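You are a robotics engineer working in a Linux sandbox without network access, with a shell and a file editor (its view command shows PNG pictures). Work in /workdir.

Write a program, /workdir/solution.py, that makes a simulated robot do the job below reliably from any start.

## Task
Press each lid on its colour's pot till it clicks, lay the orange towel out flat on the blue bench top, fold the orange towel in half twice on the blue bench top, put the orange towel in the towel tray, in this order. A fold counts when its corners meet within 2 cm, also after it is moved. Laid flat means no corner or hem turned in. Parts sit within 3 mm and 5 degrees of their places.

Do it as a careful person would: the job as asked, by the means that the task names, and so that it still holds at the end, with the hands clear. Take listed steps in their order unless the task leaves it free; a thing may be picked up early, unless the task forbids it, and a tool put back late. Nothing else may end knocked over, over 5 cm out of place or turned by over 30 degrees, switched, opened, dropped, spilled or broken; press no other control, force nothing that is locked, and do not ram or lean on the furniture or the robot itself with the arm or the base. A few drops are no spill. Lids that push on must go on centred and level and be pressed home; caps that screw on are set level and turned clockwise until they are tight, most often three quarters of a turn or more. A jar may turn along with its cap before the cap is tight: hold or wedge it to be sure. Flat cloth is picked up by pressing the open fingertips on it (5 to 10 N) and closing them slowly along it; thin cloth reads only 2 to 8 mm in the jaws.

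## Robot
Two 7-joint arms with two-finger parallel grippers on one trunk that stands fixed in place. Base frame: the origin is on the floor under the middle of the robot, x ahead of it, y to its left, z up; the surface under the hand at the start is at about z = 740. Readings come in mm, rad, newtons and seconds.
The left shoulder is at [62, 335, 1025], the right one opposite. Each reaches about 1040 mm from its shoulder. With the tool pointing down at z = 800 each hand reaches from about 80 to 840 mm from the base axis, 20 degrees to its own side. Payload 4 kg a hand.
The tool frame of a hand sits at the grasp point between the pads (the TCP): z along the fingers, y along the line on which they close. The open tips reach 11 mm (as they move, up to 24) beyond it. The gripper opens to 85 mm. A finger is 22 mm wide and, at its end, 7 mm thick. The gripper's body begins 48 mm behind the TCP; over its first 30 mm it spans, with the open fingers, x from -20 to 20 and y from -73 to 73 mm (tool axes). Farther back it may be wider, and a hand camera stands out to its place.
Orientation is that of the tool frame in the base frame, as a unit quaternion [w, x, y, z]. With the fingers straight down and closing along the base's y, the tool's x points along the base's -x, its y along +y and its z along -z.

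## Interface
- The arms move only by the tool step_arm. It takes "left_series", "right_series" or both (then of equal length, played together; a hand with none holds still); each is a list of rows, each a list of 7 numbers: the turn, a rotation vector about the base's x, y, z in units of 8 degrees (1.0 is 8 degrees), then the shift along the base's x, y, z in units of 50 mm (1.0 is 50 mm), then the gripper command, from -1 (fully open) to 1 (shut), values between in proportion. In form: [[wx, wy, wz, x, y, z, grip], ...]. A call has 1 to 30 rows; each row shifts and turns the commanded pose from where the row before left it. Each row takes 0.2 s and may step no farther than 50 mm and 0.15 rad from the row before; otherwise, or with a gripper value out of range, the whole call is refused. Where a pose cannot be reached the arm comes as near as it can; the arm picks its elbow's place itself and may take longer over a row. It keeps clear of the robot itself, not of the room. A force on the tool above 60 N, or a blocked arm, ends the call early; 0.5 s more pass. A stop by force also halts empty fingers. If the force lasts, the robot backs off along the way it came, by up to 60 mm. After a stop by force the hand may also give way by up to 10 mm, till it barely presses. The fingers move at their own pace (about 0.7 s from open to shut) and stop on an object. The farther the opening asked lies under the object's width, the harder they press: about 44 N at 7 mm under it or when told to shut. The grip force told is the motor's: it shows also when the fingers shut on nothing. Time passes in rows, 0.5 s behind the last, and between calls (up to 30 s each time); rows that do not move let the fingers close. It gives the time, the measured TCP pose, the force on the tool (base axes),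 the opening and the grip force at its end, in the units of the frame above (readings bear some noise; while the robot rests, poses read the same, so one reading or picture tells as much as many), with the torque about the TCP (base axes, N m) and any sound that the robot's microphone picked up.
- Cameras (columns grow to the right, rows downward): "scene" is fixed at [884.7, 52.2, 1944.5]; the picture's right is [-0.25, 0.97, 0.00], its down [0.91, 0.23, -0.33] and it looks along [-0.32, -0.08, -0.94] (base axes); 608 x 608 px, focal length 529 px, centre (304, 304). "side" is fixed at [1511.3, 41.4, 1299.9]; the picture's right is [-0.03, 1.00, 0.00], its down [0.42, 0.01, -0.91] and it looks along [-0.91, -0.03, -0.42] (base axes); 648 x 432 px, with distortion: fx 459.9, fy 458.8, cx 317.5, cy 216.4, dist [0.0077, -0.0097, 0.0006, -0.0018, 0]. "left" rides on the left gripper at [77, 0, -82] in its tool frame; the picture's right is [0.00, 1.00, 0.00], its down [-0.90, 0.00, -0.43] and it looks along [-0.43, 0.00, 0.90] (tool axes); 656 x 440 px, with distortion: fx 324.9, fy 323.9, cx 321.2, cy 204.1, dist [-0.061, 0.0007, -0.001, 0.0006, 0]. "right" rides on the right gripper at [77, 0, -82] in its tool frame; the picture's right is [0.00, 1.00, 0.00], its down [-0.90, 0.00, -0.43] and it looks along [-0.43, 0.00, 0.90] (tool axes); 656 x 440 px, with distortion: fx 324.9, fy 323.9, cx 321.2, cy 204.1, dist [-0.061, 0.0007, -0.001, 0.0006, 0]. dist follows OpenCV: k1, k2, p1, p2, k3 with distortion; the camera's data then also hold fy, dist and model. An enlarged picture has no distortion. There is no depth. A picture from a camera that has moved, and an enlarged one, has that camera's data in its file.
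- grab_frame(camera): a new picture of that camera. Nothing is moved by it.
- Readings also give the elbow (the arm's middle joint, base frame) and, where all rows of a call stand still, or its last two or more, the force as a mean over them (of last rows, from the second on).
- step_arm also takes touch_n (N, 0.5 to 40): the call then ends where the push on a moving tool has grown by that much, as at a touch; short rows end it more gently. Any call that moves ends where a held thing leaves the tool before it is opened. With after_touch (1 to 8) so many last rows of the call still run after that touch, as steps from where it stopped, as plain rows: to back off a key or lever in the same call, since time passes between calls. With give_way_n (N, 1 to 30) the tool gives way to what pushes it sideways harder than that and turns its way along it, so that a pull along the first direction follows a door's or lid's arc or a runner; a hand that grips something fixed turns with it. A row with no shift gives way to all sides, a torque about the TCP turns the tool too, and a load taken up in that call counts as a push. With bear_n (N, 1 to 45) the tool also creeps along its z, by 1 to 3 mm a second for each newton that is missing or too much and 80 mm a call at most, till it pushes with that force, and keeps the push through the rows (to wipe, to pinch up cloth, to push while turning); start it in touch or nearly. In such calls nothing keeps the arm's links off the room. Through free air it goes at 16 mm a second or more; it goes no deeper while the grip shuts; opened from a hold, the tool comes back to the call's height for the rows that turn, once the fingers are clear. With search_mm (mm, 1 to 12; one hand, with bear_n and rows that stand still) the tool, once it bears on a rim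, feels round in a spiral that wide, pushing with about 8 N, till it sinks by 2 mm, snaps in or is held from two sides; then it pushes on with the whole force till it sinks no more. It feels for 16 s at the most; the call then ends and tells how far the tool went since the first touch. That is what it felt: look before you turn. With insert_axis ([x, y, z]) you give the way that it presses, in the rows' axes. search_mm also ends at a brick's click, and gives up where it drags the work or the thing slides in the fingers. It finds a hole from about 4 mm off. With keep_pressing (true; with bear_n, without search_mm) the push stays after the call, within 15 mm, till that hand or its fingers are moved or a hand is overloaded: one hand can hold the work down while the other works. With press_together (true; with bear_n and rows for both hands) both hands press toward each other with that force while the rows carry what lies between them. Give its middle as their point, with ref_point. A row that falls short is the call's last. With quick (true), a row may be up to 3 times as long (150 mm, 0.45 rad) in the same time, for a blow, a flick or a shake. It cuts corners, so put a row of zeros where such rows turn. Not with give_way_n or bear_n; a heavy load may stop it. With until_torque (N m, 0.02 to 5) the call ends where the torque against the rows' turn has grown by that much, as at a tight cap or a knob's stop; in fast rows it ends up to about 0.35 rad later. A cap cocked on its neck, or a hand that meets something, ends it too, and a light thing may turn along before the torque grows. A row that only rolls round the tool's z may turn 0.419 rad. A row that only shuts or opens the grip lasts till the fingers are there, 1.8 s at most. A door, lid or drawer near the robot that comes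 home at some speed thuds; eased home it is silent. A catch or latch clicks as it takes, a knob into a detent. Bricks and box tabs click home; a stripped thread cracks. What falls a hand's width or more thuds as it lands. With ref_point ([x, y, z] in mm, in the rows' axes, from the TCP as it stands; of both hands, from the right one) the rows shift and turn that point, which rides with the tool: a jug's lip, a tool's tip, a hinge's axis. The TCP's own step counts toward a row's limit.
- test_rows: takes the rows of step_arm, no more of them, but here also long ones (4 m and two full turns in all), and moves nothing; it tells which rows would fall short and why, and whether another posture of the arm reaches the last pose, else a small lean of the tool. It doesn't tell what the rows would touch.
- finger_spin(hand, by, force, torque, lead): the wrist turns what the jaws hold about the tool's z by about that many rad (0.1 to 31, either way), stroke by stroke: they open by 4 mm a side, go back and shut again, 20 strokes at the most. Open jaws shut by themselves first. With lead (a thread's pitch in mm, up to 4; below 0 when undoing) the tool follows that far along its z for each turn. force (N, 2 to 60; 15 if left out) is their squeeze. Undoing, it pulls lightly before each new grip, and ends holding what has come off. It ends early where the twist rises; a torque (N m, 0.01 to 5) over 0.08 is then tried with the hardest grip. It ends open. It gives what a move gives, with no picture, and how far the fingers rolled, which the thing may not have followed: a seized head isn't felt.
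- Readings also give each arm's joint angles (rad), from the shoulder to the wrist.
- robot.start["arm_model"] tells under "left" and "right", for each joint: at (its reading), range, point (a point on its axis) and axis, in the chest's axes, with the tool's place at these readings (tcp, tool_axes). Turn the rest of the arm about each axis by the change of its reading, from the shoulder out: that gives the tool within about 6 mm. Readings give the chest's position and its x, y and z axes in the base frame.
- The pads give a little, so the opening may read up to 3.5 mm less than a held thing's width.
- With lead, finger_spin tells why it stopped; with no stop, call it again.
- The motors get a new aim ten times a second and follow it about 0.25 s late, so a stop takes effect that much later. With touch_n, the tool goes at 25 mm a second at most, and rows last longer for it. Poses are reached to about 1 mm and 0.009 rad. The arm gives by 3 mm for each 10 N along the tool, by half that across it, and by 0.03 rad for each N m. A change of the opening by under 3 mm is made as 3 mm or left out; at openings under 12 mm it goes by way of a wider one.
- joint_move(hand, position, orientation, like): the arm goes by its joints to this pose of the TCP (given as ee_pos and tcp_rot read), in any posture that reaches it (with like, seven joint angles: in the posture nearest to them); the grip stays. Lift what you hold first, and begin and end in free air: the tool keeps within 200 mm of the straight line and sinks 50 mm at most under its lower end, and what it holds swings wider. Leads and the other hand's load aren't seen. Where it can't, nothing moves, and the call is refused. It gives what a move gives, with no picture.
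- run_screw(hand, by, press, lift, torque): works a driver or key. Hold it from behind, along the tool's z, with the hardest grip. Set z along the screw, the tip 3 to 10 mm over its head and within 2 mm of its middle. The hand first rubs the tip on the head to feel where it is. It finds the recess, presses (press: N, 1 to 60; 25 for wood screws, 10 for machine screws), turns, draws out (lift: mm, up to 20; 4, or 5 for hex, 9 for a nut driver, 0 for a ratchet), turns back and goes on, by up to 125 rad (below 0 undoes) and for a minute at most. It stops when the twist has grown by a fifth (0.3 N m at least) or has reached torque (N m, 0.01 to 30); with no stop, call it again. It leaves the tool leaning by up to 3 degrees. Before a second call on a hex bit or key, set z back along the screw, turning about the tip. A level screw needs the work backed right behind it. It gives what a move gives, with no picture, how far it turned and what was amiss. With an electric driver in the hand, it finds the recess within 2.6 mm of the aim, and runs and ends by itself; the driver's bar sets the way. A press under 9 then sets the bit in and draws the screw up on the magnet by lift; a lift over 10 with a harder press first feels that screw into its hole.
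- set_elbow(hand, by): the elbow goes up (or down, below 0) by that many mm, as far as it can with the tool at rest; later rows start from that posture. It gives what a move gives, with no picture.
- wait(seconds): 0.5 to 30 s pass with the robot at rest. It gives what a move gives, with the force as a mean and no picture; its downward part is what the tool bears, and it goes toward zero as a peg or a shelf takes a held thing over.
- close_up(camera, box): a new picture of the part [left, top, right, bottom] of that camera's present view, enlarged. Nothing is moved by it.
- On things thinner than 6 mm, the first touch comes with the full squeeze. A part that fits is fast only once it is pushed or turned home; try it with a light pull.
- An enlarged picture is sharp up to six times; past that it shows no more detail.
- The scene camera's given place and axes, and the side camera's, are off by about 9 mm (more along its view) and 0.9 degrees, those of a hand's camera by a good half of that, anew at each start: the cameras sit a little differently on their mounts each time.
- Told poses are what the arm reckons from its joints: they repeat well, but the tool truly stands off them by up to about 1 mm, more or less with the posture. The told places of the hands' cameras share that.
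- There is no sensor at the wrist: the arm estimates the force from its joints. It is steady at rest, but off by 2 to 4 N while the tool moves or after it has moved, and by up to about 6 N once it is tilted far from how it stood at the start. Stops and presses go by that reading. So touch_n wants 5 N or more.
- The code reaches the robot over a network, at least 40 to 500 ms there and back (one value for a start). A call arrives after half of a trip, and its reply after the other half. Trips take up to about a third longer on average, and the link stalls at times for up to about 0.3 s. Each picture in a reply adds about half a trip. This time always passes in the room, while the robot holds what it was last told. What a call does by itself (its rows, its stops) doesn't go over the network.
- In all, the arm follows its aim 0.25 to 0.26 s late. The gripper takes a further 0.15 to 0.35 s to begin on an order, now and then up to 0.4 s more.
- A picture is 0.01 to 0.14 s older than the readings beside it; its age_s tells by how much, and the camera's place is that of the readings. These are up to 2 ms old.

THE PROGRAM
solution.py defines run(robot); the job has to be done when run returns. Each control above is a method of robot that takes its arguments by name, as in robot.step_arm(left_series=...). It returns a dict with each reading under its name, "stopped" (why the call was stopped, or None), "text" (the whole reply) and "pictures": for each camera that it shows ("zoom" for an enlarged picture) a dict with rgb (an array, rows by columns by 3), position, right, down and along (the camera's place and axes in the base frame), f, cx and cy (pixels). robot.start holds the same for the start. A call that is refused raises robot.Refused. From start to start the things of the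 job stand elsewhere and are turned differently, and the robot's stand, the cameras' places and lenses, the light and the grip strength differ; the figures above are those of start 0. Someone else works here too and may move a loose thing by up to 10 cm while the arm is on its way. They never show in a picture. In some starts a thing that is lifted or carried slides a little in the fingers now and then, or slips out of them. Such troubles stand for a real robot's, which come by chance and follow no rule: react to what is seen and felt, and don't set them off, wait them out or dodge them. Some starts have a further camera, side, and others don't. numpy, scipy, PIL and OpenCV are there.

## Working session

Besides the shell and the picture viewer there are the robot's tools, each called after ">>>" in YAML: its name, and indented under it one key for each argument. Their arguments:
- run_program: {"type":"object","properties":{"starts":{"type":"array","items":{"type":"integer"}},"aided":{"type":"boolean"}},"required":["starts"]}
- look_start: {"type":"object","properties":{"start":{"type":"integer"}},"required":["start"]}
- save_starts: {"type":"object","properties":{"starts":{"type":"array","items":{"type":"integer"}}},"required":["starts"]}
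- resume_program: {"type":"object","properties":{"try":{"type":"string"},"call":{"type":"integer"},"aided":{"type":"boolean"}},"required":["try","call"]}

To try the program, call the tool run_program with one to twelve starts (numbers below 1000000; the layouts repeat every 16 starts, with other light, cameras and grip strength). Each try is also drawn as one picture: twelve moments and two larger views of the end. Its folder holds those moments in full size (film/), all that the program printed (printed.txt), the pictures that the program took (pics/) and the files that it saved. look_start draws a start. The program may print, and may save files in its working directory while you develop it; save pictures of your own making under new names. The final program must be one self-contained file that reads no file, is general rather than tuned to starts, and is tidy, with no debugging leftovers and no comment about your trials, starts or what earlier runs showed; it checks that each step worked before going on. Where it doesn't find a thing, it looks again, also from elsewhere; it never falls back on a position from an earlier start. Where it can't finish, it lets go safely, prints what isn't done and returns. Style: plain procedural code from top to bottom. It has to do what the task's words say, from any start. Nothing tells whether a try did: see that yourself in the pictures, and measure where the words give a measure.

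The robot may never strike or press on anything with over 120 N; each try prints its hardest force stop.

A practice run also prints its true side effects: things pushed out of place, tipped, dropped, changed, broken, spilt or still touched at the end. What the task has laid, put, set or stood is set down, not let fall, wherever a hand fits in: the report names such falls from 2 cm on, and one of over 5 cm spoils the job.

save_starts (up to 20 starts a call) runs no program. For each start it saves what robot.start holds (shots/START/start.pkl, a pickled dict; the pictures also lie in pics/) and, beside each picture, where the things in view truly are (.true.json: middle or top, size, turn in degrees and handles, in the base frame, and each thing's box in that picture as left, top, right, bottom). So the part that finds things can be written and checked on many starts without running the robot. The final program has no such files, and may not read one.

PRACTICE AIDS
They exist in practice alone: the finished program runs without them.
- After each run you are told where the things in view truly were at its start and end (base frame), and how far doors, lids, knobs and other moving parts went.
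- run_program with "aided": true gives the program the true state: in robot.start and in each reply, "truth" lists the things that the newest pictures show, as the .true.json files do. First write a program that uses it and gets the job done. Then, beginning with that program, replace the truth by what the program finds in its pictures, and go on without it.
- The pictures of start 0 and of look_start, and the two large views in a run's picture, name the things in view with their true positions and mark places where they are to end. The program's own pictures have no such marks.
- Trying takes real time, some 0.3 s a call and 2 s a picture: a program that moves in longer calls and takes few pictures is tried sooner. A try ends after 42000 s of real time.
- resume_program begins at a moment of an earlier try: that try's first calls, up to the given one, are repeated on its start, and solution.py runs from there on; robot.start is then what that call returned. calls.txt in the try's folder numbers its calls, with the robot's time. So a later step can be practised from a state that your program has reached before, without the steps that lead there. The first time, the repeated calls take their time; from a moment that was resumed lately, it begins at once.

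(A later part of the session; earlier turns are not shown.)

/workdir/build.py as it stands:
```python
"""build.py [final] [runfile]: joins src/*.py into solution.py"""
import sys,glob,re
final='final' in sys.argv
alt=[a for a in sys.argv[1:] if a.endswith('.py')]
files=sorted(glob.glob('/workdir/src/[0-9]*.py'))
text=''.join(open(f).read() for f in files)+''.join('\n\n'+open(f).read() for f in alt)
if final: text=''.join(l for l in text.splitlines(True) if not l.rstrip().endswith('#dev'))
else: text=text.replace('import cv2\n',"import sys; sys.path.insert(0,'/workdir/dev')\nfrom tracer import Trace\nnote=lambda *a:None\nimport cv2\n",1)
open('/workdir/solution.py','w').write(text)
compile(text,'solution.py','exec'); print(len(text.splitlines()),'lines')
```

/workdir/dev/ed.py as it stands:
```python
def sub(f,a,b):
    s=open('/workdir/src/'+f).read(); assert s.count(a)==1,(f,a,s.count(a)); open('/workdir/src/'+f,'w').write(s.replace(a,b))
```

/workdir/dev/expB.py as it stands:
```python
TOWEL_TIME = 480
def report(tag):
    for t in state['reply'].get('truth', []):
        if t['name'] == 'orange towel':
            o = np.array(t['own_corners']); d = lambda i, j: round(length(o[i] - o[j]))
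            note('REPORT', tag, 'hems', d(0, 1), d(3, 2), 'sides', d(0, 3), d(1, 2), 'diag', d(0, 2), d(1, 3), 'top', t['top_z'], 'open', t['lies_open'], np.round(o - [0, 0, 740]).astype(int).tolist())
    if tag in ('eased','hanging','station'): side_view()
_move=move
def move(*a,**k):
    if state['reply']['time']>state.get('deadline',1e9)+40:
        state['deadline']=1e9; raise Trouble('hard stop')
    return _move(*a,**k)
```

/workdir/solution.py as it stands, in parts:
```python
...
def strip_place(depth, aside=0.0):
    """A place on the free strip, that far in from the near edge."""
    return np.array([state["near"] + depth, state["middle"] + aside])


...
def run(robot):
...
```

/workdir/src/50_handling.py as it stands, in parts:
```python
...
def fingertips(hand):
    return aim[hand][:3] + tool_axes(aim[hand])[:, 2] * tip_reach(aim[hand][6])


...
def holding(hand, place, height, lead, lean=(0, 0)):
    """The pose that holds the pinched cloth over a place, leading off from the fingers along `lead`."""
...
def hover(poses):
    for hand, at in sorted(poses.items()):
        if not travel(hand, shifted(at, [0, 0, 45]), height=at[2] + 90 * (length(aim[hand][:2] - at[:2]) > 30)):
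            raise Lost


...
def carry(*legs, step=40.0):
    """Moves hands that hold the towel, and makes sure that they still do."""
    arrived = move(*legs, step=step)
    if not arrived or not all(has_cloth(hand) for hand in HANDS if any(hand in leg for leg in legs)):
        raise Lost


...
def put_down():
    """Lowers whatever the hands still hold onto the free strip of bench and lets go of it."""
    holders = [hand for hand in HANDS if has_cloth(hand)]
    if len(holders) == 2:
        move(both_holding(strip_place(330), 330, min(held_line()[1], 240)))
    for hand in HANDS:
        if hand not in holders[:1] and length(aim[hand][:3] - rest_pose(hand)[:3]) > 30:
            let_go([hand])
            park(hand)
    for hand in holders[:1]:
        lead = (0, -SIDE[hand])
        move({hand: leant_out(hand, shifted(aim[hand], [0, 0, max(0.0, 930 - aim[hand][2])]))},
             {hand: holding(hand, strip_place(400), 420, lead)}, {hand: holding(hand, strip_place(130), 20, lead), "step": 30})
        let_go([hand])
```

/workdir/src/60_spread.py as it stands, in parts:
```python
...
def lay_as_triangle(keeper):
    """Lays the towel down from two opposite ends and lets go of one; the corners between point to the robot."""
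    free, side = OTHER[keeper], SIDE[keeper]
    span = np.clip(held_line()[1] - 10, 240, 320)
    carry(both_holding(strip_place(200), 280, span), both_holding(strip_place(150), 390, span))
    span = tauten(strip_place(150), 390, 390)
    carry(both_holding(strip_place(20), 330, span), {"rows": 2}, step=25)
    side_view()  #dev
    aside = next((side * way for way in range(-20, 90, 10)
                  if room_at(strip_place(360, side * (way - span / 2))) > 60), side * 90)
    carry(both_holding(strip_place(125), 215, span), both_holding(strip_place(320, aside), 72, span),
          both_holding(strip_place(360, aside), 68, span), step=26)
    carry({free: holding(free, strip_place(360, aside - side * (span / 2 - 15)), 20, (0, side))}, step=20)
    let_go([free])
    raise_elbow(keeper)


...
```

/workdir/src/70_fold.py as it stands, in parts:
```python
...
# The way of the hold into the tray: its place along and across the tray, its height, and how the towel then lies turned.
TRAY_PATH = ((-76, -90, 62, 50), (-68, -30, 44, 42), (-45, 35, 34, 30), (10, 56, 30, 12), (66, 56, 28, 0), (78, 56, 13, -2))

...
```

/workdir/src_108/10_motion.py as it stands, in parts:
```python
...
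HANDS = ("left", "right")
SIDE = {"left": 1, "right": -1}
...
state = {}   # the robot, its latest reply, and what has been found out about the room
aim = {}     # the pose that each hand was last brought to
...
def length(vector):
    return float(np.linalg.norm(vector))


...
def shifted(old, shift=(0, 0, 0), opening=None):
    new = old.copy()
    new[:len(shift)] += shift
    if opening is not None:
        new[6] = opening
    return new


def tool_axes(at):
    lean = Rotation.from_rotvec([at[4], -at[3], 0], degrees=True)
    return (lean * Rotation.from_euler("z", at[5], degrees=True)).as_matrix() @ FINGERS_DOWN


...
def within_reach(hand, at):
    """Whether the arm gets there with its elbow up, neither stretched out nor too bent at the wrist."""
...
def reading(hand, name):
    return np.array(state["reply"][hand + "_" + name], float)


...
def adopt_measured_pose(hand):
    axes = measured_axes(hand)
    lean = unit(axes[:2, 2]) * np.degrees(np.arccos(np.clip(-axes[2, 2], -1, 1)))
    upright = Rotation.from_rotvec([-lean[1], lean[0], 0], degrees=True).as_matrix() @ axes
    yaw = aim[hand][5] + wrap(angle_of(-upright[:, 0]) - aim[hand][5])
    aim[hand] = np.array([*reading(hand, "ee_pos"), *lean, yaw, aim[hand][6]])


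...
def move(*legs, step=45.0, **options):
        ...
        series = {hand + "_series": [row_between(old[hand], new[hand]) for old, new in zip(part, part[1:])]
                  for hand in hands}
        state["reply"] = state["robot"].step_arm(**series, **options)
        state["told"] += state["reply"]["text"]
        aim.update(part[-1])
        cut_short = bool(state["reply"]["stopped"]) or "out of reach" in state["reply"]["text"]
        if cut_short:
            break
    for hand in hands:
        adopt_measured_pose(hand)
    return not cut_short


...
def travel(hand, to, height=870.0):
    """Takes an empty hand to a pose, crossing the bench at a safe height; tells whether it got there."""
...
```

```bash
cd /workdir && sed -n 440,472p runs/108_start152*/trace.txt | cut -c1-300; ls runs/108_start152*/film; grep -n -B3 -A3 "other arm" runs/108_start154/trace.txt | cut -c1-300 | head -40; grep -h "^## peaks" runs/09[5-9]*/trace.txt runs/10[0-9]*/trace.txt | cut -c1-260 | head -60
```

```text
     towel [[239, -289, 1065], [218, -318, 1047], [243, 2, 1066], [205, -164, 954]] open=0.2 top=1095.0
192 grab side_view<lay_as_triangle<take_hem_by_triangle<spread_towel camer=side
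193 step carry<lay_as_triangle left_=18 right=18 t=329.6 real=588
     l [580.7, -17.5, 831.7] F=[1.4, -1.0, 0.5] w=3.2 g=39.0 q=[0.4, 1.0, -0.4, 1.0, 0.3, 1.2, 0.8]
     r [581.5, -309.0, 832.2] F=[-1.0, 1.9, -1.2] w=2.9 g=38.6 q=[-0.1, 0.7, -0.1, 1.5, 0.1, 0.9, -0.8]
     towel [[578, -309, 803], [557, -339, 785], [581, -19, 804], [492, -182, 741]] open=0.24 top=834.0
194 step carry<lay_as_triangle right=3 t=330.8 real=595
     r [581.0, -294.2, 783.2] F=[-0.6, -0.4, 0.7] w=2.9 g=39.3 q=[-0.0, 0.8, -0.1, 1.6, 0.2, 0.8, -0.9]
     towel [[578, -294, 754], [554, -328, 753], [581, -19, 805], [485, -172, 742]] open=0.26 top=827.0
195 step set_opening<let_go right=1 t=332.6 real=604
     r [581.0, -294.1, 783.6] F=[-1.0, -0.7, 0.6] w=49.7 g=0.1 q=[-0.0, 0.8, -0.2, 1.6, 0.2, 0.8, -0.9]
     towel [[574, -297, 752], [558, -336, 753], [580, -19, 805], [483, -170, 742]] open=0.27 top=827.0
196 step withdraw<let_go right=3 t=333.8 real=610
     r [580.9, -294.3, 834.3] F=[0.9, -1.1, -1.4] w=49.7 g=0.1 q=[-0.0, 0.7, -0.2, 1.5, 0.1, 0.9, -0.8]
     towel [[574, -297, 753], [558, -336, 753], [580, -19, 805], [483, -170, 742]] open=0.27 top=827.0
197 set_ raise_elbow<lay_as_triangle<take_hem_by_triangle<spread_towel hand=left by=200 t=335.0 real=616
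     l [580.3, -17.7, 832.3] F=[0.9, 0.7, 0.0] w=3.2 g=39.9 q=[0.5, 1.0, -0.2, 1.0, 0.2, 1.2, 0.9]
     !! left hand out of reach, approached as far as the arm can: row 1
198 step cross<travel right=13 t=338.2 real=632
     r [344.4, -184.6, 1015.3] F=[-2.1, -1.2, -0.2] w=85.3 g=0.1 q=[-0.2, -0.2, -0.5, 2.2, -0.3, 0.7, 0.3]
     towel [[574, -297, 753], [558, -336, 753], [581, -19, 805], [483, -170, 742]] open=0.27 top=827.0
199 step snap<look right=1 t=339.0 real=637
     r [345.4, -184.6, 1015.2] F=[-2.1, -1.0, 0.5] w=85.3 g=0.1 q=[-0.2, -0.2, -0.5, 2.2, -0.3, 0.7, 0.3]
200 grab view_from<snap<look<take_other_end_of_hem camer=right
## peaks left [581. -17.] [(array([ 586., -361.]), 0.6, np.float64(0.71), 344), (array([ 484., -169.]), 0.7, np.float64(1.0), 180), (array([ 515., -310.]), 1.1, np.float64(-0.16), 300), (array([565., -49.]), 1.6, np.float64(-0.59), 36), (array([ 646., -263.]), 3.3, np.float64(0.98), 255)]
201 step cross<travel right=6 t=341.2 real=649
     r [474.1, -200.7, 883.7] F=[-1.6, -1.9, -0.4] w=85.3 g=0.1 q=[-0.3, 0.4, -0.5, 2.1, -0.3, 0.4, 1.1]
202 step snap<look right=1 t=342.1 real=652
     r [473.5, -200.9, 884.2] F=[-0.4, -1.5, -0.2] w=85.3 g=0.0 q=[-0.3, 0.4, -0.5, 2.1, -0.3, 0.4, 1.1]
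203 grab view_from<snap<look<take_corner camer=right
## examine right [ 484. -169.] [(array([ 484., -169.]), array([0.  , 0.6 , 0.13, 0.  , 0.  , 0.  ]))]
204 step cross<travel right=5 t=344.0 real=661
     r [518.0, -168.4, 813.0] F=[-7.1, -3.3, 16.2] w=40.0 g=0.1 q=[0.3, 0.7, -0.1, 1.7, 0.1, 0.7, 0.6]
00_0s.png
01_30s.png
02_70s.png
03_95s.png
04_137s.png
05_172s.png
06_243s.png
07_311s.png
08_436s.png
09_521s.png
10_685s.png
11_753s.png
983-## examine left [ 525. -222.] [(array([ 523., -222.]), array([0.08, 0.42, 0.24, 0.  , 0.  , 0.  ]))]
984-382 step cross<travel left_=4 t=687.6 real=1643
985-     l [540.6, -203.9, 857.9] F=[-1.1, 0.3, 1.3] w=40.4 g=0.3 q=[0.8, 1.1, -0.1, 0.7, 0.2, 1.2, -0.4]
986:     !! left hand out of reach, approached as far as the arm can: row 3 (row 3: the arm would meet the other arm; short by 11.0 mm and 0.052 rad)
987-383 set_ raise_elbow<travel<hover<pinch hand=left by=200 t=688.7 real=1647
988-     l [540.6, -203.9, 858.1] F=[-1.0, 0.1, 1.1] w=40.4 g=0.1 q=[0.8, 1.1, -0.1, 0.7, 0.2, 1.2, -0.4]
989-     !! left hand out of reach, approached as far as the arm can: row 1
## peaks right [ 583. -181.] [(array([462., 131.]), 0.4, np.float64(-0.05), 334), (array([579., 240.]), 1.0, np.float64(0.61), 420), (array([545., 218.]), 1.1, np.float64(-0.33), 400), (array([ 576., -147.]), 1.8, np.float64(-0.92), 34), (array([640., 197.]), 
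## peaks right [ 583. -180.] [(array([378., -72.]), 0.5, np.float64(0.99), 232), (array([473., 106.]), 1.3, np.float64(0.95), 307), (array([639., 226.]), 1.3, np.float64(0.55), 410), (array([ 548., -175.]), 1.5, np.float64(-0.93), 35), (array([ 612., -120.]), 
## peaks right [ 583. -181.] [(array([370., -82.]), 0.4, np.float64(1.0), 235), (array([377., 103.]), 0.6, np.float64(-0.06), 351), (array([595., 241.]), 1.4, np.float64(1.0), 422), (array([ 545., -180.]), 1.5, np.float64(-0.86), 38), (array([ 592., -136.]), 1
## peaks right [ 632. -251.] [(array([491.,  53.]), 0.4, np.float64(-0.09), 334), (array([ 417., -150.]), 0.6, np.float64(0.99), 237), (array([ 590., -245.]), 1.5, np.float64(-0.97), 42), (array([668., 149.]), 1.6, np.float64(0.52), 402), (array([ 676., -178.]
## peaks left [632. 174.] [(array([ 476., -131.]), 0.5, np.float64(0.13), 342), (array([ 609., -239.]), 0.5, np.float64(0.38), 413), (array([ 678., -219.]), 0.6, np.float64(-0.13), 395), (array([494., 115.]), 1.0, np.float64(0.97), 149), (array([602., 167.]), 
## peaks left [632. 181.] [(array([418.,  65.]), 0.4, np.float64(0.99), 244), (array([ 505., -100.]), 1.0, np.float64(-0.14), 308), (array([ 723., -206.]), 1.8, np.float64(1.0), 397), (array([613., 168.]), 1.9, np.float64(0.13), 23), (array([ 692., -237.]), 2.
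## peaks right [ 633. -219.] [(array([ 614., -207.]), 1.5, np.float64(-0.97), 22), (array([456., 103.]), 1.8, np.float64(0.98), 368), (array([494., 146.]), 1.9, np.float64(-0.09), 391), (array([ 666., -159.]), 2.4, np.float64(0.94), 69), (array([695., 190.]), 
## peaks right [ 683. -234.] [(array([557.,  72.]), 0.4, np.float64(-0.06), 330), (array([501., -96.]), 0.5, np.float64(0.99), 228), (array([ 643., -236.]), 1.2, np.float64(-0.75), 40), (array([739., 158.]), 1.6, np.float64(0.11), 395), (array([673., 164.]), 2
## peaks right [ 684. -236.] [(array([756., 129.]), 0.9, np.float64(-0.26), 372), (array([ 516., -151.]), 1.1, np.float64(1.0), 189), (array([ 657., -226.]), 1.2, np.float64(-0.98), 29), (array([665., 163.]), 1.3, np.float64(0.12), 400), (array([509., -64.]), 
## peaks left [684. 183.] [(array([ 542., -125.]), 0.5, np.float64(-0.16), 339), (array([ 731., -229.]), 1.4, np.float64(0.99), 415), (array([644., 175.]), 1.5, np.float64(-0.88), 41), (array([521.,  38.]), 1.7, np.float64(0.94), 218), (array([ 675., -238.]), 
## peaks right [ 581. -320.] [(array([ 364., -219.]), 0.6, np.float64(0.99), 239), (array([558.,  86.]), 0.8, np.float64(0.68), 407), (array([ 549., -331.]), 1.5, np.float64(-0.67), 34), (array([ 636., -274.]), 1.5, np.float64(-0.57), 72), (array([469., -21.])
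## peaks right [ 580. -308.] [(array([ 407., -257.]), 0.9, np.float64(1.0), 180), (array([ 623., -264.]), 1.5, np.float64(0.97), 62), (array([487.,  71.]), 2.0, np.float64(0.91), 390), (array([ 561., -302.]), 2.4, np.float64(0.65), 20), (array([626., -19.]), 2
## peaks right [ 580. -320.] [(array([436., -43.]), 1.0, np.float64(-0.16), 312), (array([ 406., -229.]), 1.0, np.float64(0.98), 197), (array([640.,  75.]), 1.4, np.float64(0.35), 400), (array([ 550., -324.]), 1.5, np.float64(-0.82), 30), (array([ 634., -270.]
## peaks right [ 682. -264.] [(array([473.,  16.]), 0.3, np.float64(0.02), 350), (array([ 514., -167.]), 0.5, np.float64(1.0), 194), (array([740., 132.]), 1.4, np.float64(1.0), 400), (array([ 644., -259.]), 1.5, np.float64(-0.88), 38), (array([723., 153.]), 1.
## peaks right [ 730. -319.] [(array([573.,  -5.]), 0.4, np.float64(0.07), 351), (array([ 545., -234.]), 0.6, np.float64(0.99), 203), (array([ 699., -317.]), 1.2, np.float64(-0.93), 31), (array([ 788., -238.]), 1.7, np.float64(-0.74), 99), (array([753.,  81.])
## peaks left [731. 130.] [(array([535.,   8.]), 0.5, np.float64(0.98), 232), (array([ 538., -151.]), 0.5, np.float64(-0.01), 342), (array([707., 111.]), 1.3, np.float64(-0.88), 31), (array([ 796., -244.]), 1.4, np.float64(0.94), 380), (array([772.,  18.]), 3.
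## peaks right [ 731. -329.] [(array([575., -11.]), 0.6, np.float64(-0.01), 354), (array([804.,  41.]), 1.6, np.float64(0.7), 377), (array([718.,  67.]), 1.7, np.float64(0.64), 396), (array([777.,  64.]), 1.9, np.float64(0.32), 396), (array([ 719., -310.]), 2.
## peaks right [ 630. -228.] [(array([478.,  32.]), 0.6, np.float64(-0.16), 301), (array([640., 183.]), 1.0, np.float64(0.72), 411), (array([509., -86.]), 1.2, np.float64(0.97), 187), (array([ 626., -185.]), 1.3, np.float64(-0.63), 43), (array([685.,  72.]), 3
## peaks left [629. 128.] [(array([ 427., -127.]), 0.4, np.float64(0.28), 325), (array([593., 110.]), 2.0, np.float64(0.25), 40), (array([694., -14.]), 2.2, np.float64(-0.73), 156), (array([ 631., -241.]), 2.4, np.float64(0.91), 369), (array([ 649., -199.]), 3
## peaks left [629. 128.] [(array([ 480., -175.]), 0.5, np.float64(0.01), 339), (array([423.,  28.]), 0.7, np.float64(0.99), 230), (array([585., 121.]), 1.2, np.float64(-0.98), 45), (array([ 651., -293.]), 2.0, np.float64(0.51), 422), (array([ 682., -250.]), 2
## peaks right [ 729. -321.] [(array([746.,  50.]), 0.5, np.float64(0.85), 372), (array([ 538., -249.]), 0.5, np.float64(0.97), 204), (array([ 674., -344.]), 1.5, np.float64(-0.53), 59), (array([644., -45.]), 1.6, np.float64(0.95), 290), (array([ 786., -242.])
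## peaks right [ 730. -300.] [(array([680., 118.]), 0.5, np.float64(0.67), 420), (array([502., -65.]), 0.5, np.float64(-0.01), 327), (array([ 694., -307.]), 1.5, np.float64(-0.41), 36), (array([790.,  26.]), 1.6, np.float64(1.0), 331), (array([ 775., -229.]), 
## peaks right [ 731. -322.] [(array([737.,  93.]), 0.5, np.float64(0.61), 416), (array([ 730., -301.]), 1.5, np.float64(-0.78), 21), (array([ 566., -240.]), 2.1, np.float64(-0.25), 184), (array([ 766., -258.]), 2.6, np.float64(-0.86), 74), (array([635.,   3.]
## peaks left [731.  35.] [(array([ 735., -437.]), 0.8, np.float64(0.64), 472), (array([721.,   6.]), 1.5, np.float64(-0.94), 31), (array([ 770., -377.]), 1.6, np.float64(0.96), 413), (array([ 557., -282.]), 2.0, np.float64(-0.22), 361), (array([ 554., -193.])
## peaks right [ 731. -415.] [(array([ 520., -122.]), 0.8, np.float64(-0.07), 362), (array([ 715., -413.]), 1.5, np.float64(-0.69), 17), (array([ 738., -395.]), 1.7, np.float64(-0.98), 22), (array([ 738., -396.]), 1.8, np.float64(-0.98), 21), (array([562., -90
## peaks right [ 732. -415.] [(array([ 514., -190.]), 0.4, np.float64(0.02), 314), (array([ 830., -133.]), 1.5, np.float64(-0.64), 299), (array([ 714., -408.]), 1.7, np.float64(-0.96), 20), (array([ 792., -345.]), 2.3, np.float64(-0.82), 93), (array([686., -29
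## peaks right [ 732. -352.] [(array([652.,  47.]), 0.6, np.float64(0.52), 407), (array([ 585., -375.]), 1.2, np.float64(1.0), 149), (array([ 777., -288.]), 1.3, np.float64(0.97), 78), (array([811., -11.]), 1.4, np.float64(-0.05), 351), (array([ 562., -353.]),
## peaks right [ 631. -320.] [(array([ 413., -215.]), 0.6, np.float64(0.99), 242), (array([481., -28.]), 0.8, np.float64(-0.1), 329), (array([ 602., -330.]), 1.5, np.float64(-0.7), 31), (array([668.,  86.]), 1.7, np.float64(0.94), 408), (array([ 680., -269.]),
## peaks right [ 631. -322.] [(array([ 421., -221.]), 0.6, np.float64(1.0), 234), (array([506., -23.]), 1.4, np.float64(0.98), 324), (array([ 682., -282.]), 1.5, np.float64(-0.53), 64), (array([ 620., -319.]), 1.5, np.float64(-0.98), 12), (array([672.,  79.]),
## peaks right [ 632. -307.] [(array([522.,  -6.]), 0.5, np.float64(-0.05), 320), (array([ 442., -223.]), 0.5, np.float64(0.98), 207), (array([720.,  32.]), 0.8, np.float64(-0.23), 350), (array([ 604., -319.]), 1.5, np.float64(-0.69), 30), (array([ 673., -268.
## peaks right [ 677. -241.] [(array([551.,  70.]), 0.4, np.float64(-0.07), 335), (array([495., -78.]), 0.6, np.float64(0.99), 244), (array([679., 164.]), 1.1, np.float64(0.48), 405), (array([ 634., -222.]), 1.5, np.float64(-0.96), 46), (array([738., 155.]), 1
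## peaks right [ 676. -229.] [(array([669., 188.]), 0.5, np.float64(0.76), 416), (array([482.,  -4.]), 0.7, np.float64(-0.04), 297), (array([ 643., -206.]), 1.2, np.float64(-0.99), 40), (array([733., 147.]), 2.0, np.float64(0.97), 380), (array([ 739., -115.]),
## peaks right [ 680. -274.] [(array([ 493., -177.]), 0.5, np.float64(0.99), 211), (array([ 636., -278.]), 1.2, np.float64(-0.76), 44), (array([ 754., -178.]), 1.5, np.float64(-0.69), 122), (array([734.,  88.]), 1.9, np.float64(0.18), 367), (array([672.,  90.]
## peaks right [ 680. -278.] [(array([ 468., -190.]), 0.4, np.float64(0.99), 230), (array([632., 111.]), 1.4, np.float64(0.29), 392), (array([ 638., -282.]), 1.5, np.float64(-0.87), 43), (array([736., 112.]), 2.1, np.float64(0.99), 394), (array([ 731., -194.])
## peaks right [ 681. -167.] [(array([469., -65.]), 0.7, np.float64(0.99), 236), (array([655., 224.]), 0.9, np.float64(0.28), 393), (array([551., 133.]), 1.2, np.float64(-0.08), 327), (array([ 643., -171.]), 1.5, np.float64(-0.82), 38), (array([726., 227.]), 1
## peaks right [ 585. -168.] [(array([373.,  95.]), 0.5, np.float64(-0.09), 337), (array([ 579., -144.]), 1.2, np.float64(-0.47), 25), (array([583., 257.]), 1.3, np.float64(0.72), 425), (array([640., -91.]), 1.6, np.float64(0.97), 95), (array([463., -28.]), 3.
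## peaks right [ 585. -157.] [(array([508., 289.]), 0.8, np.float64(0.52), 452), (array([629., 244.]), 1.4, np.float64(-0.16), 403), (array([428., -66.]), 2.0, np.float64(0.98), 181), (array([ 580., -128.]), 2.0, np.float64(-0.54), 29), (array([628., -82.]), 2
## peaks right [ 584. -167.] [(array([ 568., -150.]), 1.2, np.float64(-0.98), 23), (array([590., 268.]), 1.3, np.float64(0.37), 435), (array([561., 264.]), 1.5, np.float64(0.83), 432), (array([431., -55.]), 1.5, np.float64(1.0), 190), (array([648., -80.]), 1.5
## peaks left [585. 232.] [(array([465., 183.]), 1.1, np.float64(-0.07), 130), (array([ 587., -185.]), 1.2, np.float64(1.0), 417), (array([380., -60.]), 1.4, np.float64(-0.06), 357), (array([611., 159.]), 2.3, np.float64(-0.84), 78), (array([547., 216.]), 2.4,
## peaks right [ 632. -176.] [(array([501., -99.]), 0.7, np.float64(1.0), 152), (array([699., 205.]), 1.4, np.float64(0.88), 386), (array([ 623., -157.]), 1.6, np.float64(-0.67), 21), (array([633., 177.]), 1.9, np.float64(0.99), 353), (array([694., -88.]), 2.6
## peaks left [633. 180.] [(array([505.,  93.]), 0.7, np.float64(0.75), 155), (array([624., 146.]), 1.3, np.float64(-0.8), 36), (array([ 698., -239.]), 1.4, np.float64(0.57), 424), (array([661., 109.]), 2.3, np.float64(0.9), 77)]
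## peaks right [ 632. -180.] [(array([483.,  99.]), 0.5, np.float64(0.17), 317), (array([ 629., -159.]), 1.5, np.float64(-0.59), 22), (array([642., 200.]), 1.7, np.float64(0.8), 380), (array([679., 168.]), 1.8, np.float64(-0.52), 351), (array([472., -48.]), 1.
## peaks right [ 632. -179.] [(array([540., -87.]), 0.6, np.float64(0.57), 130), (array([663., 255.]), 0.9, np.float64(0.61), 435), (array([520.,  99.]), 1.2, np.float64(-0.52), 299), (array([698., 237.]), 1.4, np.float64(0.98), 421), (array([ 648., -133.]), 1
## peaks left [632. 181.] [(array([447., -81.]), 0.7, np.float64(-0.0), 321), (array([465.,  26.]), 0.9, np.float64(0.99), 229), (array([600., 171.]), 1.5, np.float64(-0.9), 34), (array([ 687., -221.]), 1.5, np.float64(0.62), 405), (array([674.,  99.]), 2.1, n
## peaks right [ 630. -249.] [(array([493.,  57.]), 0.5, np.float64(-0.1), 335), (array([ 415., -149.]), 0.6, np.float64(0.99), 237), (array([599., 145.]), 0.9, np.float64(0.33), 395), (array([672., 144.]), 1.3, np.float64(0.31), 394), (array([ 593., -248.]), 
## peaks right [ 630. -246.] [(array([540., 155.]), 0.4, np.float64(0.62), 412), (array([ 582., -253.]), 1.2, np.float64(0.86), 48), (array([395., -75.]), 1.8, np.float64(0.99), 291), (array([699.,   5.]), 1.9, np.float64(-0.55), 261)]
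## peaks left [629. 147.] [(array([430., 110.]), 0.5, np.float64(0.98), 203), (array([ 683., -245.]), 1.3, np.float64(0.44), 396), (array([ 601., -229.]), 1.3, np.float64(0.01), 378), (array([574., 165.]), 1.5, np.float64(-0.78), 57), (array([ 512., -115.]), 2
## peaks right [ 681. -234.] [(array([436., -12.]), 0.4, np.float64(0.07), 330), (array([694., 149.]), 1.4, np.float64(0.18), 383), (array([ 647., -229.]), 1.5, np.float64(0.61), 34), (array([769.,  36.]), 1.5, np.float64(1.0), 283), (array([ 744., -136.]), 1.
## peaks left [581. -17.] [(array([ 586., -361.]), 0.6, np.float64(0.71), 344), (array([ 484., -169.]), 0.7, np.float64(1.0), 180), (array([ 515., -310.]), 1.1, np.float64(-0.16), 300), (array([565., -49.]), 1.6, np.float64(-0.59), 36), (array([ 646., -263.]),
## peaks right [ 580. -318.] [(array([ 366., -226.]), 0.5, np.float64(0.99), 234), (array([608., 112.]), 1.0, np.float64(0.84), 431), (array([467., -15.]), 1.4, np.float64(-0.17), 323), (array([ 633., -260.]), 1.5, np.float64(0.93), 79), (array([ 538., -318.])
## peaks right [ 680. -242.] [(array([ 514., -125.]), 0.5, np.float64(1.0), 203), (array([ 660., -222.]), 1.2, np.float64(-0.99), 29), (array([553.,   4.]), 1.4, np.float64(1.0), 277), (array([ 750., -140.]), 1.5, np.float64(-0.71), 124), (array([684., 131.]),
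## peaks right [ 681. -240.] [(array([ 513., -176.]), 0.5, np.float64(1.0), 180), (array([622., 136.]), 0.9, np.float64(0.62), 381), (array([743.,  82.]), 1.0, np.float64(0.03), 328), (array([ 656., -223.]), 2.0, np.float64(0.2), 30), (array([ 730., -154.]), 2
## peaks right [ 732. -330.] [(array([ 555., -239.]), 0.4, np.float64(0.99), 198), (array([579., -15.]), 0.6, np.float64(0.06), 350), (array([763.,  66.]), 1.1, np.float64(0.13), 397), (array([705.,  65.]), 1.7, np.float64(0.1), 396), (array([ 792., -237.]), 2
## peaks right [ 733. -329.] [(array([ 525., -222.]), 0.4, np.float64(1.0), 234), (array([ 697., -325.]), 1.5, np.float64(-0.88), 36), (array([825.,  59.]), 2.0, np.float64(0.07), 399), (array([617., -38.]), 2.2, np.float64(-0.19), 313), (array([739.,  65.]), 
## peaks right [ 633. -189.] [(array([405.,   2.]), 0.4, np.float64(0.07), 297), (array([ 589., -186.]), 1.5, np.float64(0.67), 44), (array([678.,  69.]), 2.1, np.float64(1.0), 262), (array([ 667., -112.]), 2.2, np.float64(-0.92), 85), (array([623., 121.]), 2.
## peaks right [ 632. -227.] [(array([467., -57.]), 0.5, np.float64(0.99), 237), (array([442.,  64.]), 0.6, np.float64(0.0), 347), (array([ 604., -210.]), 1.2, np.float64(-0.98), 33), (array([671., 195.]), 1.9, np.float64(0.53), 423), (array([602., 178.]), 3.4
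```

```bash
cd /workdir && python3 - <<'E'
import re,glob,numpy as np
v=[]
for f in glob.glob('runs/09[5-9]*/trace.txt')+glob.glob('runs/10[0-9]*/trace.txt'):
    L=open(f).read().split('\n')
    for i,l in enumerate(L[:-1]):
        if 'cross<travel' in l or 'touch_down' in l and 'touch=' not in l:
            m=re.search(r'F=\[(.*?)\]',L[i+1])
            if m: v.append((np.linalg.norm(eval(m.group(1))),f,l[:50]))
v.sort(reverse=True)
print(len(v)); [print(x) for x in v[:20]]
E
```

```text
2705
(np.float64(28.499298236974184), 'runs/108_start152/trace.txt', '219 step cross<travel right=6 t=375.9 real=791')
(np.float64(21.083880098312076), 'runs/108_start152/trace.txt', '205 step touch_down<pinch right=2 t=345.0 real=666')
(np.float64(17.99277632829353), 'runs/108_start152/trace.txt', '204 step cross<travel right=5 t=344.0 real=661')
(np.float64(6.62872536767062), 'runs/097_start138/trace.txt', '403 step cross<travel left_=4 t=750.4 real=1477')
(np.float64(5.456189146281496), 'runs/097_start138/trace.txt', '546 step cross<travel<park left_=19 t=1101.8 real=')
(np.float64(5.405552700695832), 'runs/108_start149/trace.txt', '101 step cross<travel right=3 t=156.8 real=120')
(np.float64(5.379591062525106), 'runs/108_start144/trace.txt', '6 step cross<travel right=17 t=21.9 real=14')
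(np.float64(5.174939613174244), 'runs/097_start138/trace.txt', '543 step cross<travel<look left_=19 t=1095.2 real=')
(np.float64(5.117616632769594), 'runs/097_start138/trace.txt', '38 step cross<travel<look left_=19 t=67.4 real=45')
(np.float64(5.084289527554464), 'runs/097_start138/trace.txt', '215 step cross<travel left_=3 t=340.4 real=508')
(np.float64(5.030904491242106), 'runs/097_start138/trace.txt', '47 step cross<travel<park left_=20 t=80.2 real=54')
(np.float64(5.025932749251625), 'runs/097_start140/trace.txt', '3 step cross<travel<look right=6 t=17.4 real=10')
(np.float64(5.000999900019995), 'runs/108_start149/trace.txt', '64 step cross<travel right=7 t=106.6 real=79')
(np.float64(4.9899899799498595), 'runs/097_start142/trace.txt', '492 step cross<travel<look right=17 t=1020.0 real=')
(np.float64(4.985980344927164), 'runs/097_start143/trace.txt', '377 step cross<travel right=13 t=749.4 real=1567')
(np.float64(4.955804677345547), 'runs/097_start138/trace.txt', '216 step touch_down<pinch<take_corner left_=2 t=34')
(np.float64(4.94064773081425), 'runs/097_start138/trace.txt', '384 step cross<travel<look left_=19 t=708.4 real=1')
(np.float64(4.923413450036469), 'runs/097_start138/trace.txt', '486 step cross<travel<park left_=19 t=961.9 real=2')
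(np.float64(4.864154602806123), 'runs/097_start143/trace.txt', '487 step cross<travel<park right=17 t=1043.0 real=')
(np.float64(4.859012245302537), 'runs/097_start138/trace.txt', '172 step cross<travel<look left_=10 t=247.0 real=1')
```

```bash
cd /workdir && python3 - <<'E'
import sys; sys.path.insert(0,'dev')
from ed import sub
sub('10_motion.py','''    for hand in hands:
        adopt_measured_pose(hand)
    return not cut_short''','''    for hand in HANDS:
        adopt_measured_pose(hand)
    return not cut_short''')
sub('50_handling.py','''        if not travel(hand, shifted(at, [0, 0, 45]), height=at[2] + 90 * (length(aim[hand][:2] - at[:2]) > 30)):
            raise Lost
''','''        arrived = travel(hand, shifted(at, [0, 0, 45]), height=at[2] + 90 * (length(aim[hand][:2] - at[:2]) > 30))
        if not arrived or length(reading(hand, "ft_force")) > 12:
            raise Lost
''')
sub('60_spread.py','''    carry({free: holding(free, strip_place(360, aside - side * (span / 2 - 15)), 20, (0, side))}, step=20)
''','''    carry({free: holding(free, strip_place(360, aside - side * (span / 2 - 15)), 20, (0, side)),
           keeper: holding(keeper, fingertips(keeper)[:2], 66, (0, -side), np.array([0, -side * 14]))}, step=20)
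''')
sub('70_fold.py','(10, 56, 30, 12), (66, 56, 28, 0), (78, 56, 13, -2))','(10, 59, 30, 10), (66, 60, 28, -4), (78, 60, 13, -6))')
E
grep -n "def holding" -A10 src/50_handling.py; python3 - <<'E'
import sys; sys.path.insert(0,'/workdir')
import subprocess; subprocess.run('python3 build.py final',shell=True,cwd='/workdir')
import solution as S, numpy as np
S.state['twist']={'left':180,'right':180}
for hand,pl in (('left',(581,-17)),('left',(731,130)),('left',(731,35)),('right',(731,-415)),('right',(585,-157)),('right',(683,-234))):
    side=S.SIDE[hand]
    for lean in (0,14):
        at=S.holding(hand,np.array(pl),66,(0,-side),np.array([0,-side*lean]))
        print(hand,pl,lean,np.round(at),S.within_reach(hand,at),np.round(at[:3]-310*S.tool_axes(at)[:,2]))
E
```

```text
50:def holding(hand, place, height, lead, lean=(0, 0)):
51-    """The pose that holds the pinched cloth over a place, leading off from the fingers along `lead`."""
52-    outward = bearing(hand, place)
53-    yaw = outward + 180 + np.clip(wrap(angle_of(lead) - state["twist"][hand] - outward - 180), -140, 140)
54-    for tilt in sorted(range(-30, 82, 2), key=abs):
55-        at = tips_pose(place, height, yaw, 0, lean + tilt * heading(outward))
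56-        if within_reach(hand, at):
57-            break
58-    return at
59-
60-
1652 lines
left (581, -17) 0 [581. -17. 830.   0.   0.  90.   0.] True [ 581.  -17. 1140.]
left (581, -17) 14 [581. -11. 832.   0. -14.  90.   0.] True [ 581.   64. 1133.]
left (731, 130) 0 [731. 130. 830.   0.   0.  90.   0.] True [ 731.  130. 1140.]
left (731, 130) 14 [731. 136. 832.   0. -14.  90.   0.] True [ 731.  211. 1133.]
left (731, 35) 0 [729.  36. 831.   5.  -2.  90.   0.] True [ 699.   49. 1139.]
left (731, 35) 14 [730.  41. 832.   2. -15.  90.   0.] True [ 720.  120. 1132.]
right (731, -415) 0 [ 731. -415.  830.    0.    0.  270.    0.] True [ 731. -415. 1140.]
right (731, -415) 14 [ 731. -421.  832.    0.   14.  270.    0.] True [ 731. -496. 1133.]
right (585, -157) 0 [ 585. -157.  830.    0.    0.  270.    0.] True [ 585. -157. 1140.]
right (585, -157) 14 [ 585. -163.  832.    0.   14.  270.    0.] True [ 585. -238. 1133.]
right (683, -234) 0 [ 683. -234.  830.    0.    0.  270.    0.] True [ 683. -234. 1140.]
right (683, -234) 14 [ 683. -240.  832.    0.   14.  270.    0.] True [ 683. -315. 1133.]
```

```bash
cd /workdir && python3 build.py dev/expB.py
```

```text
1732 lines
```

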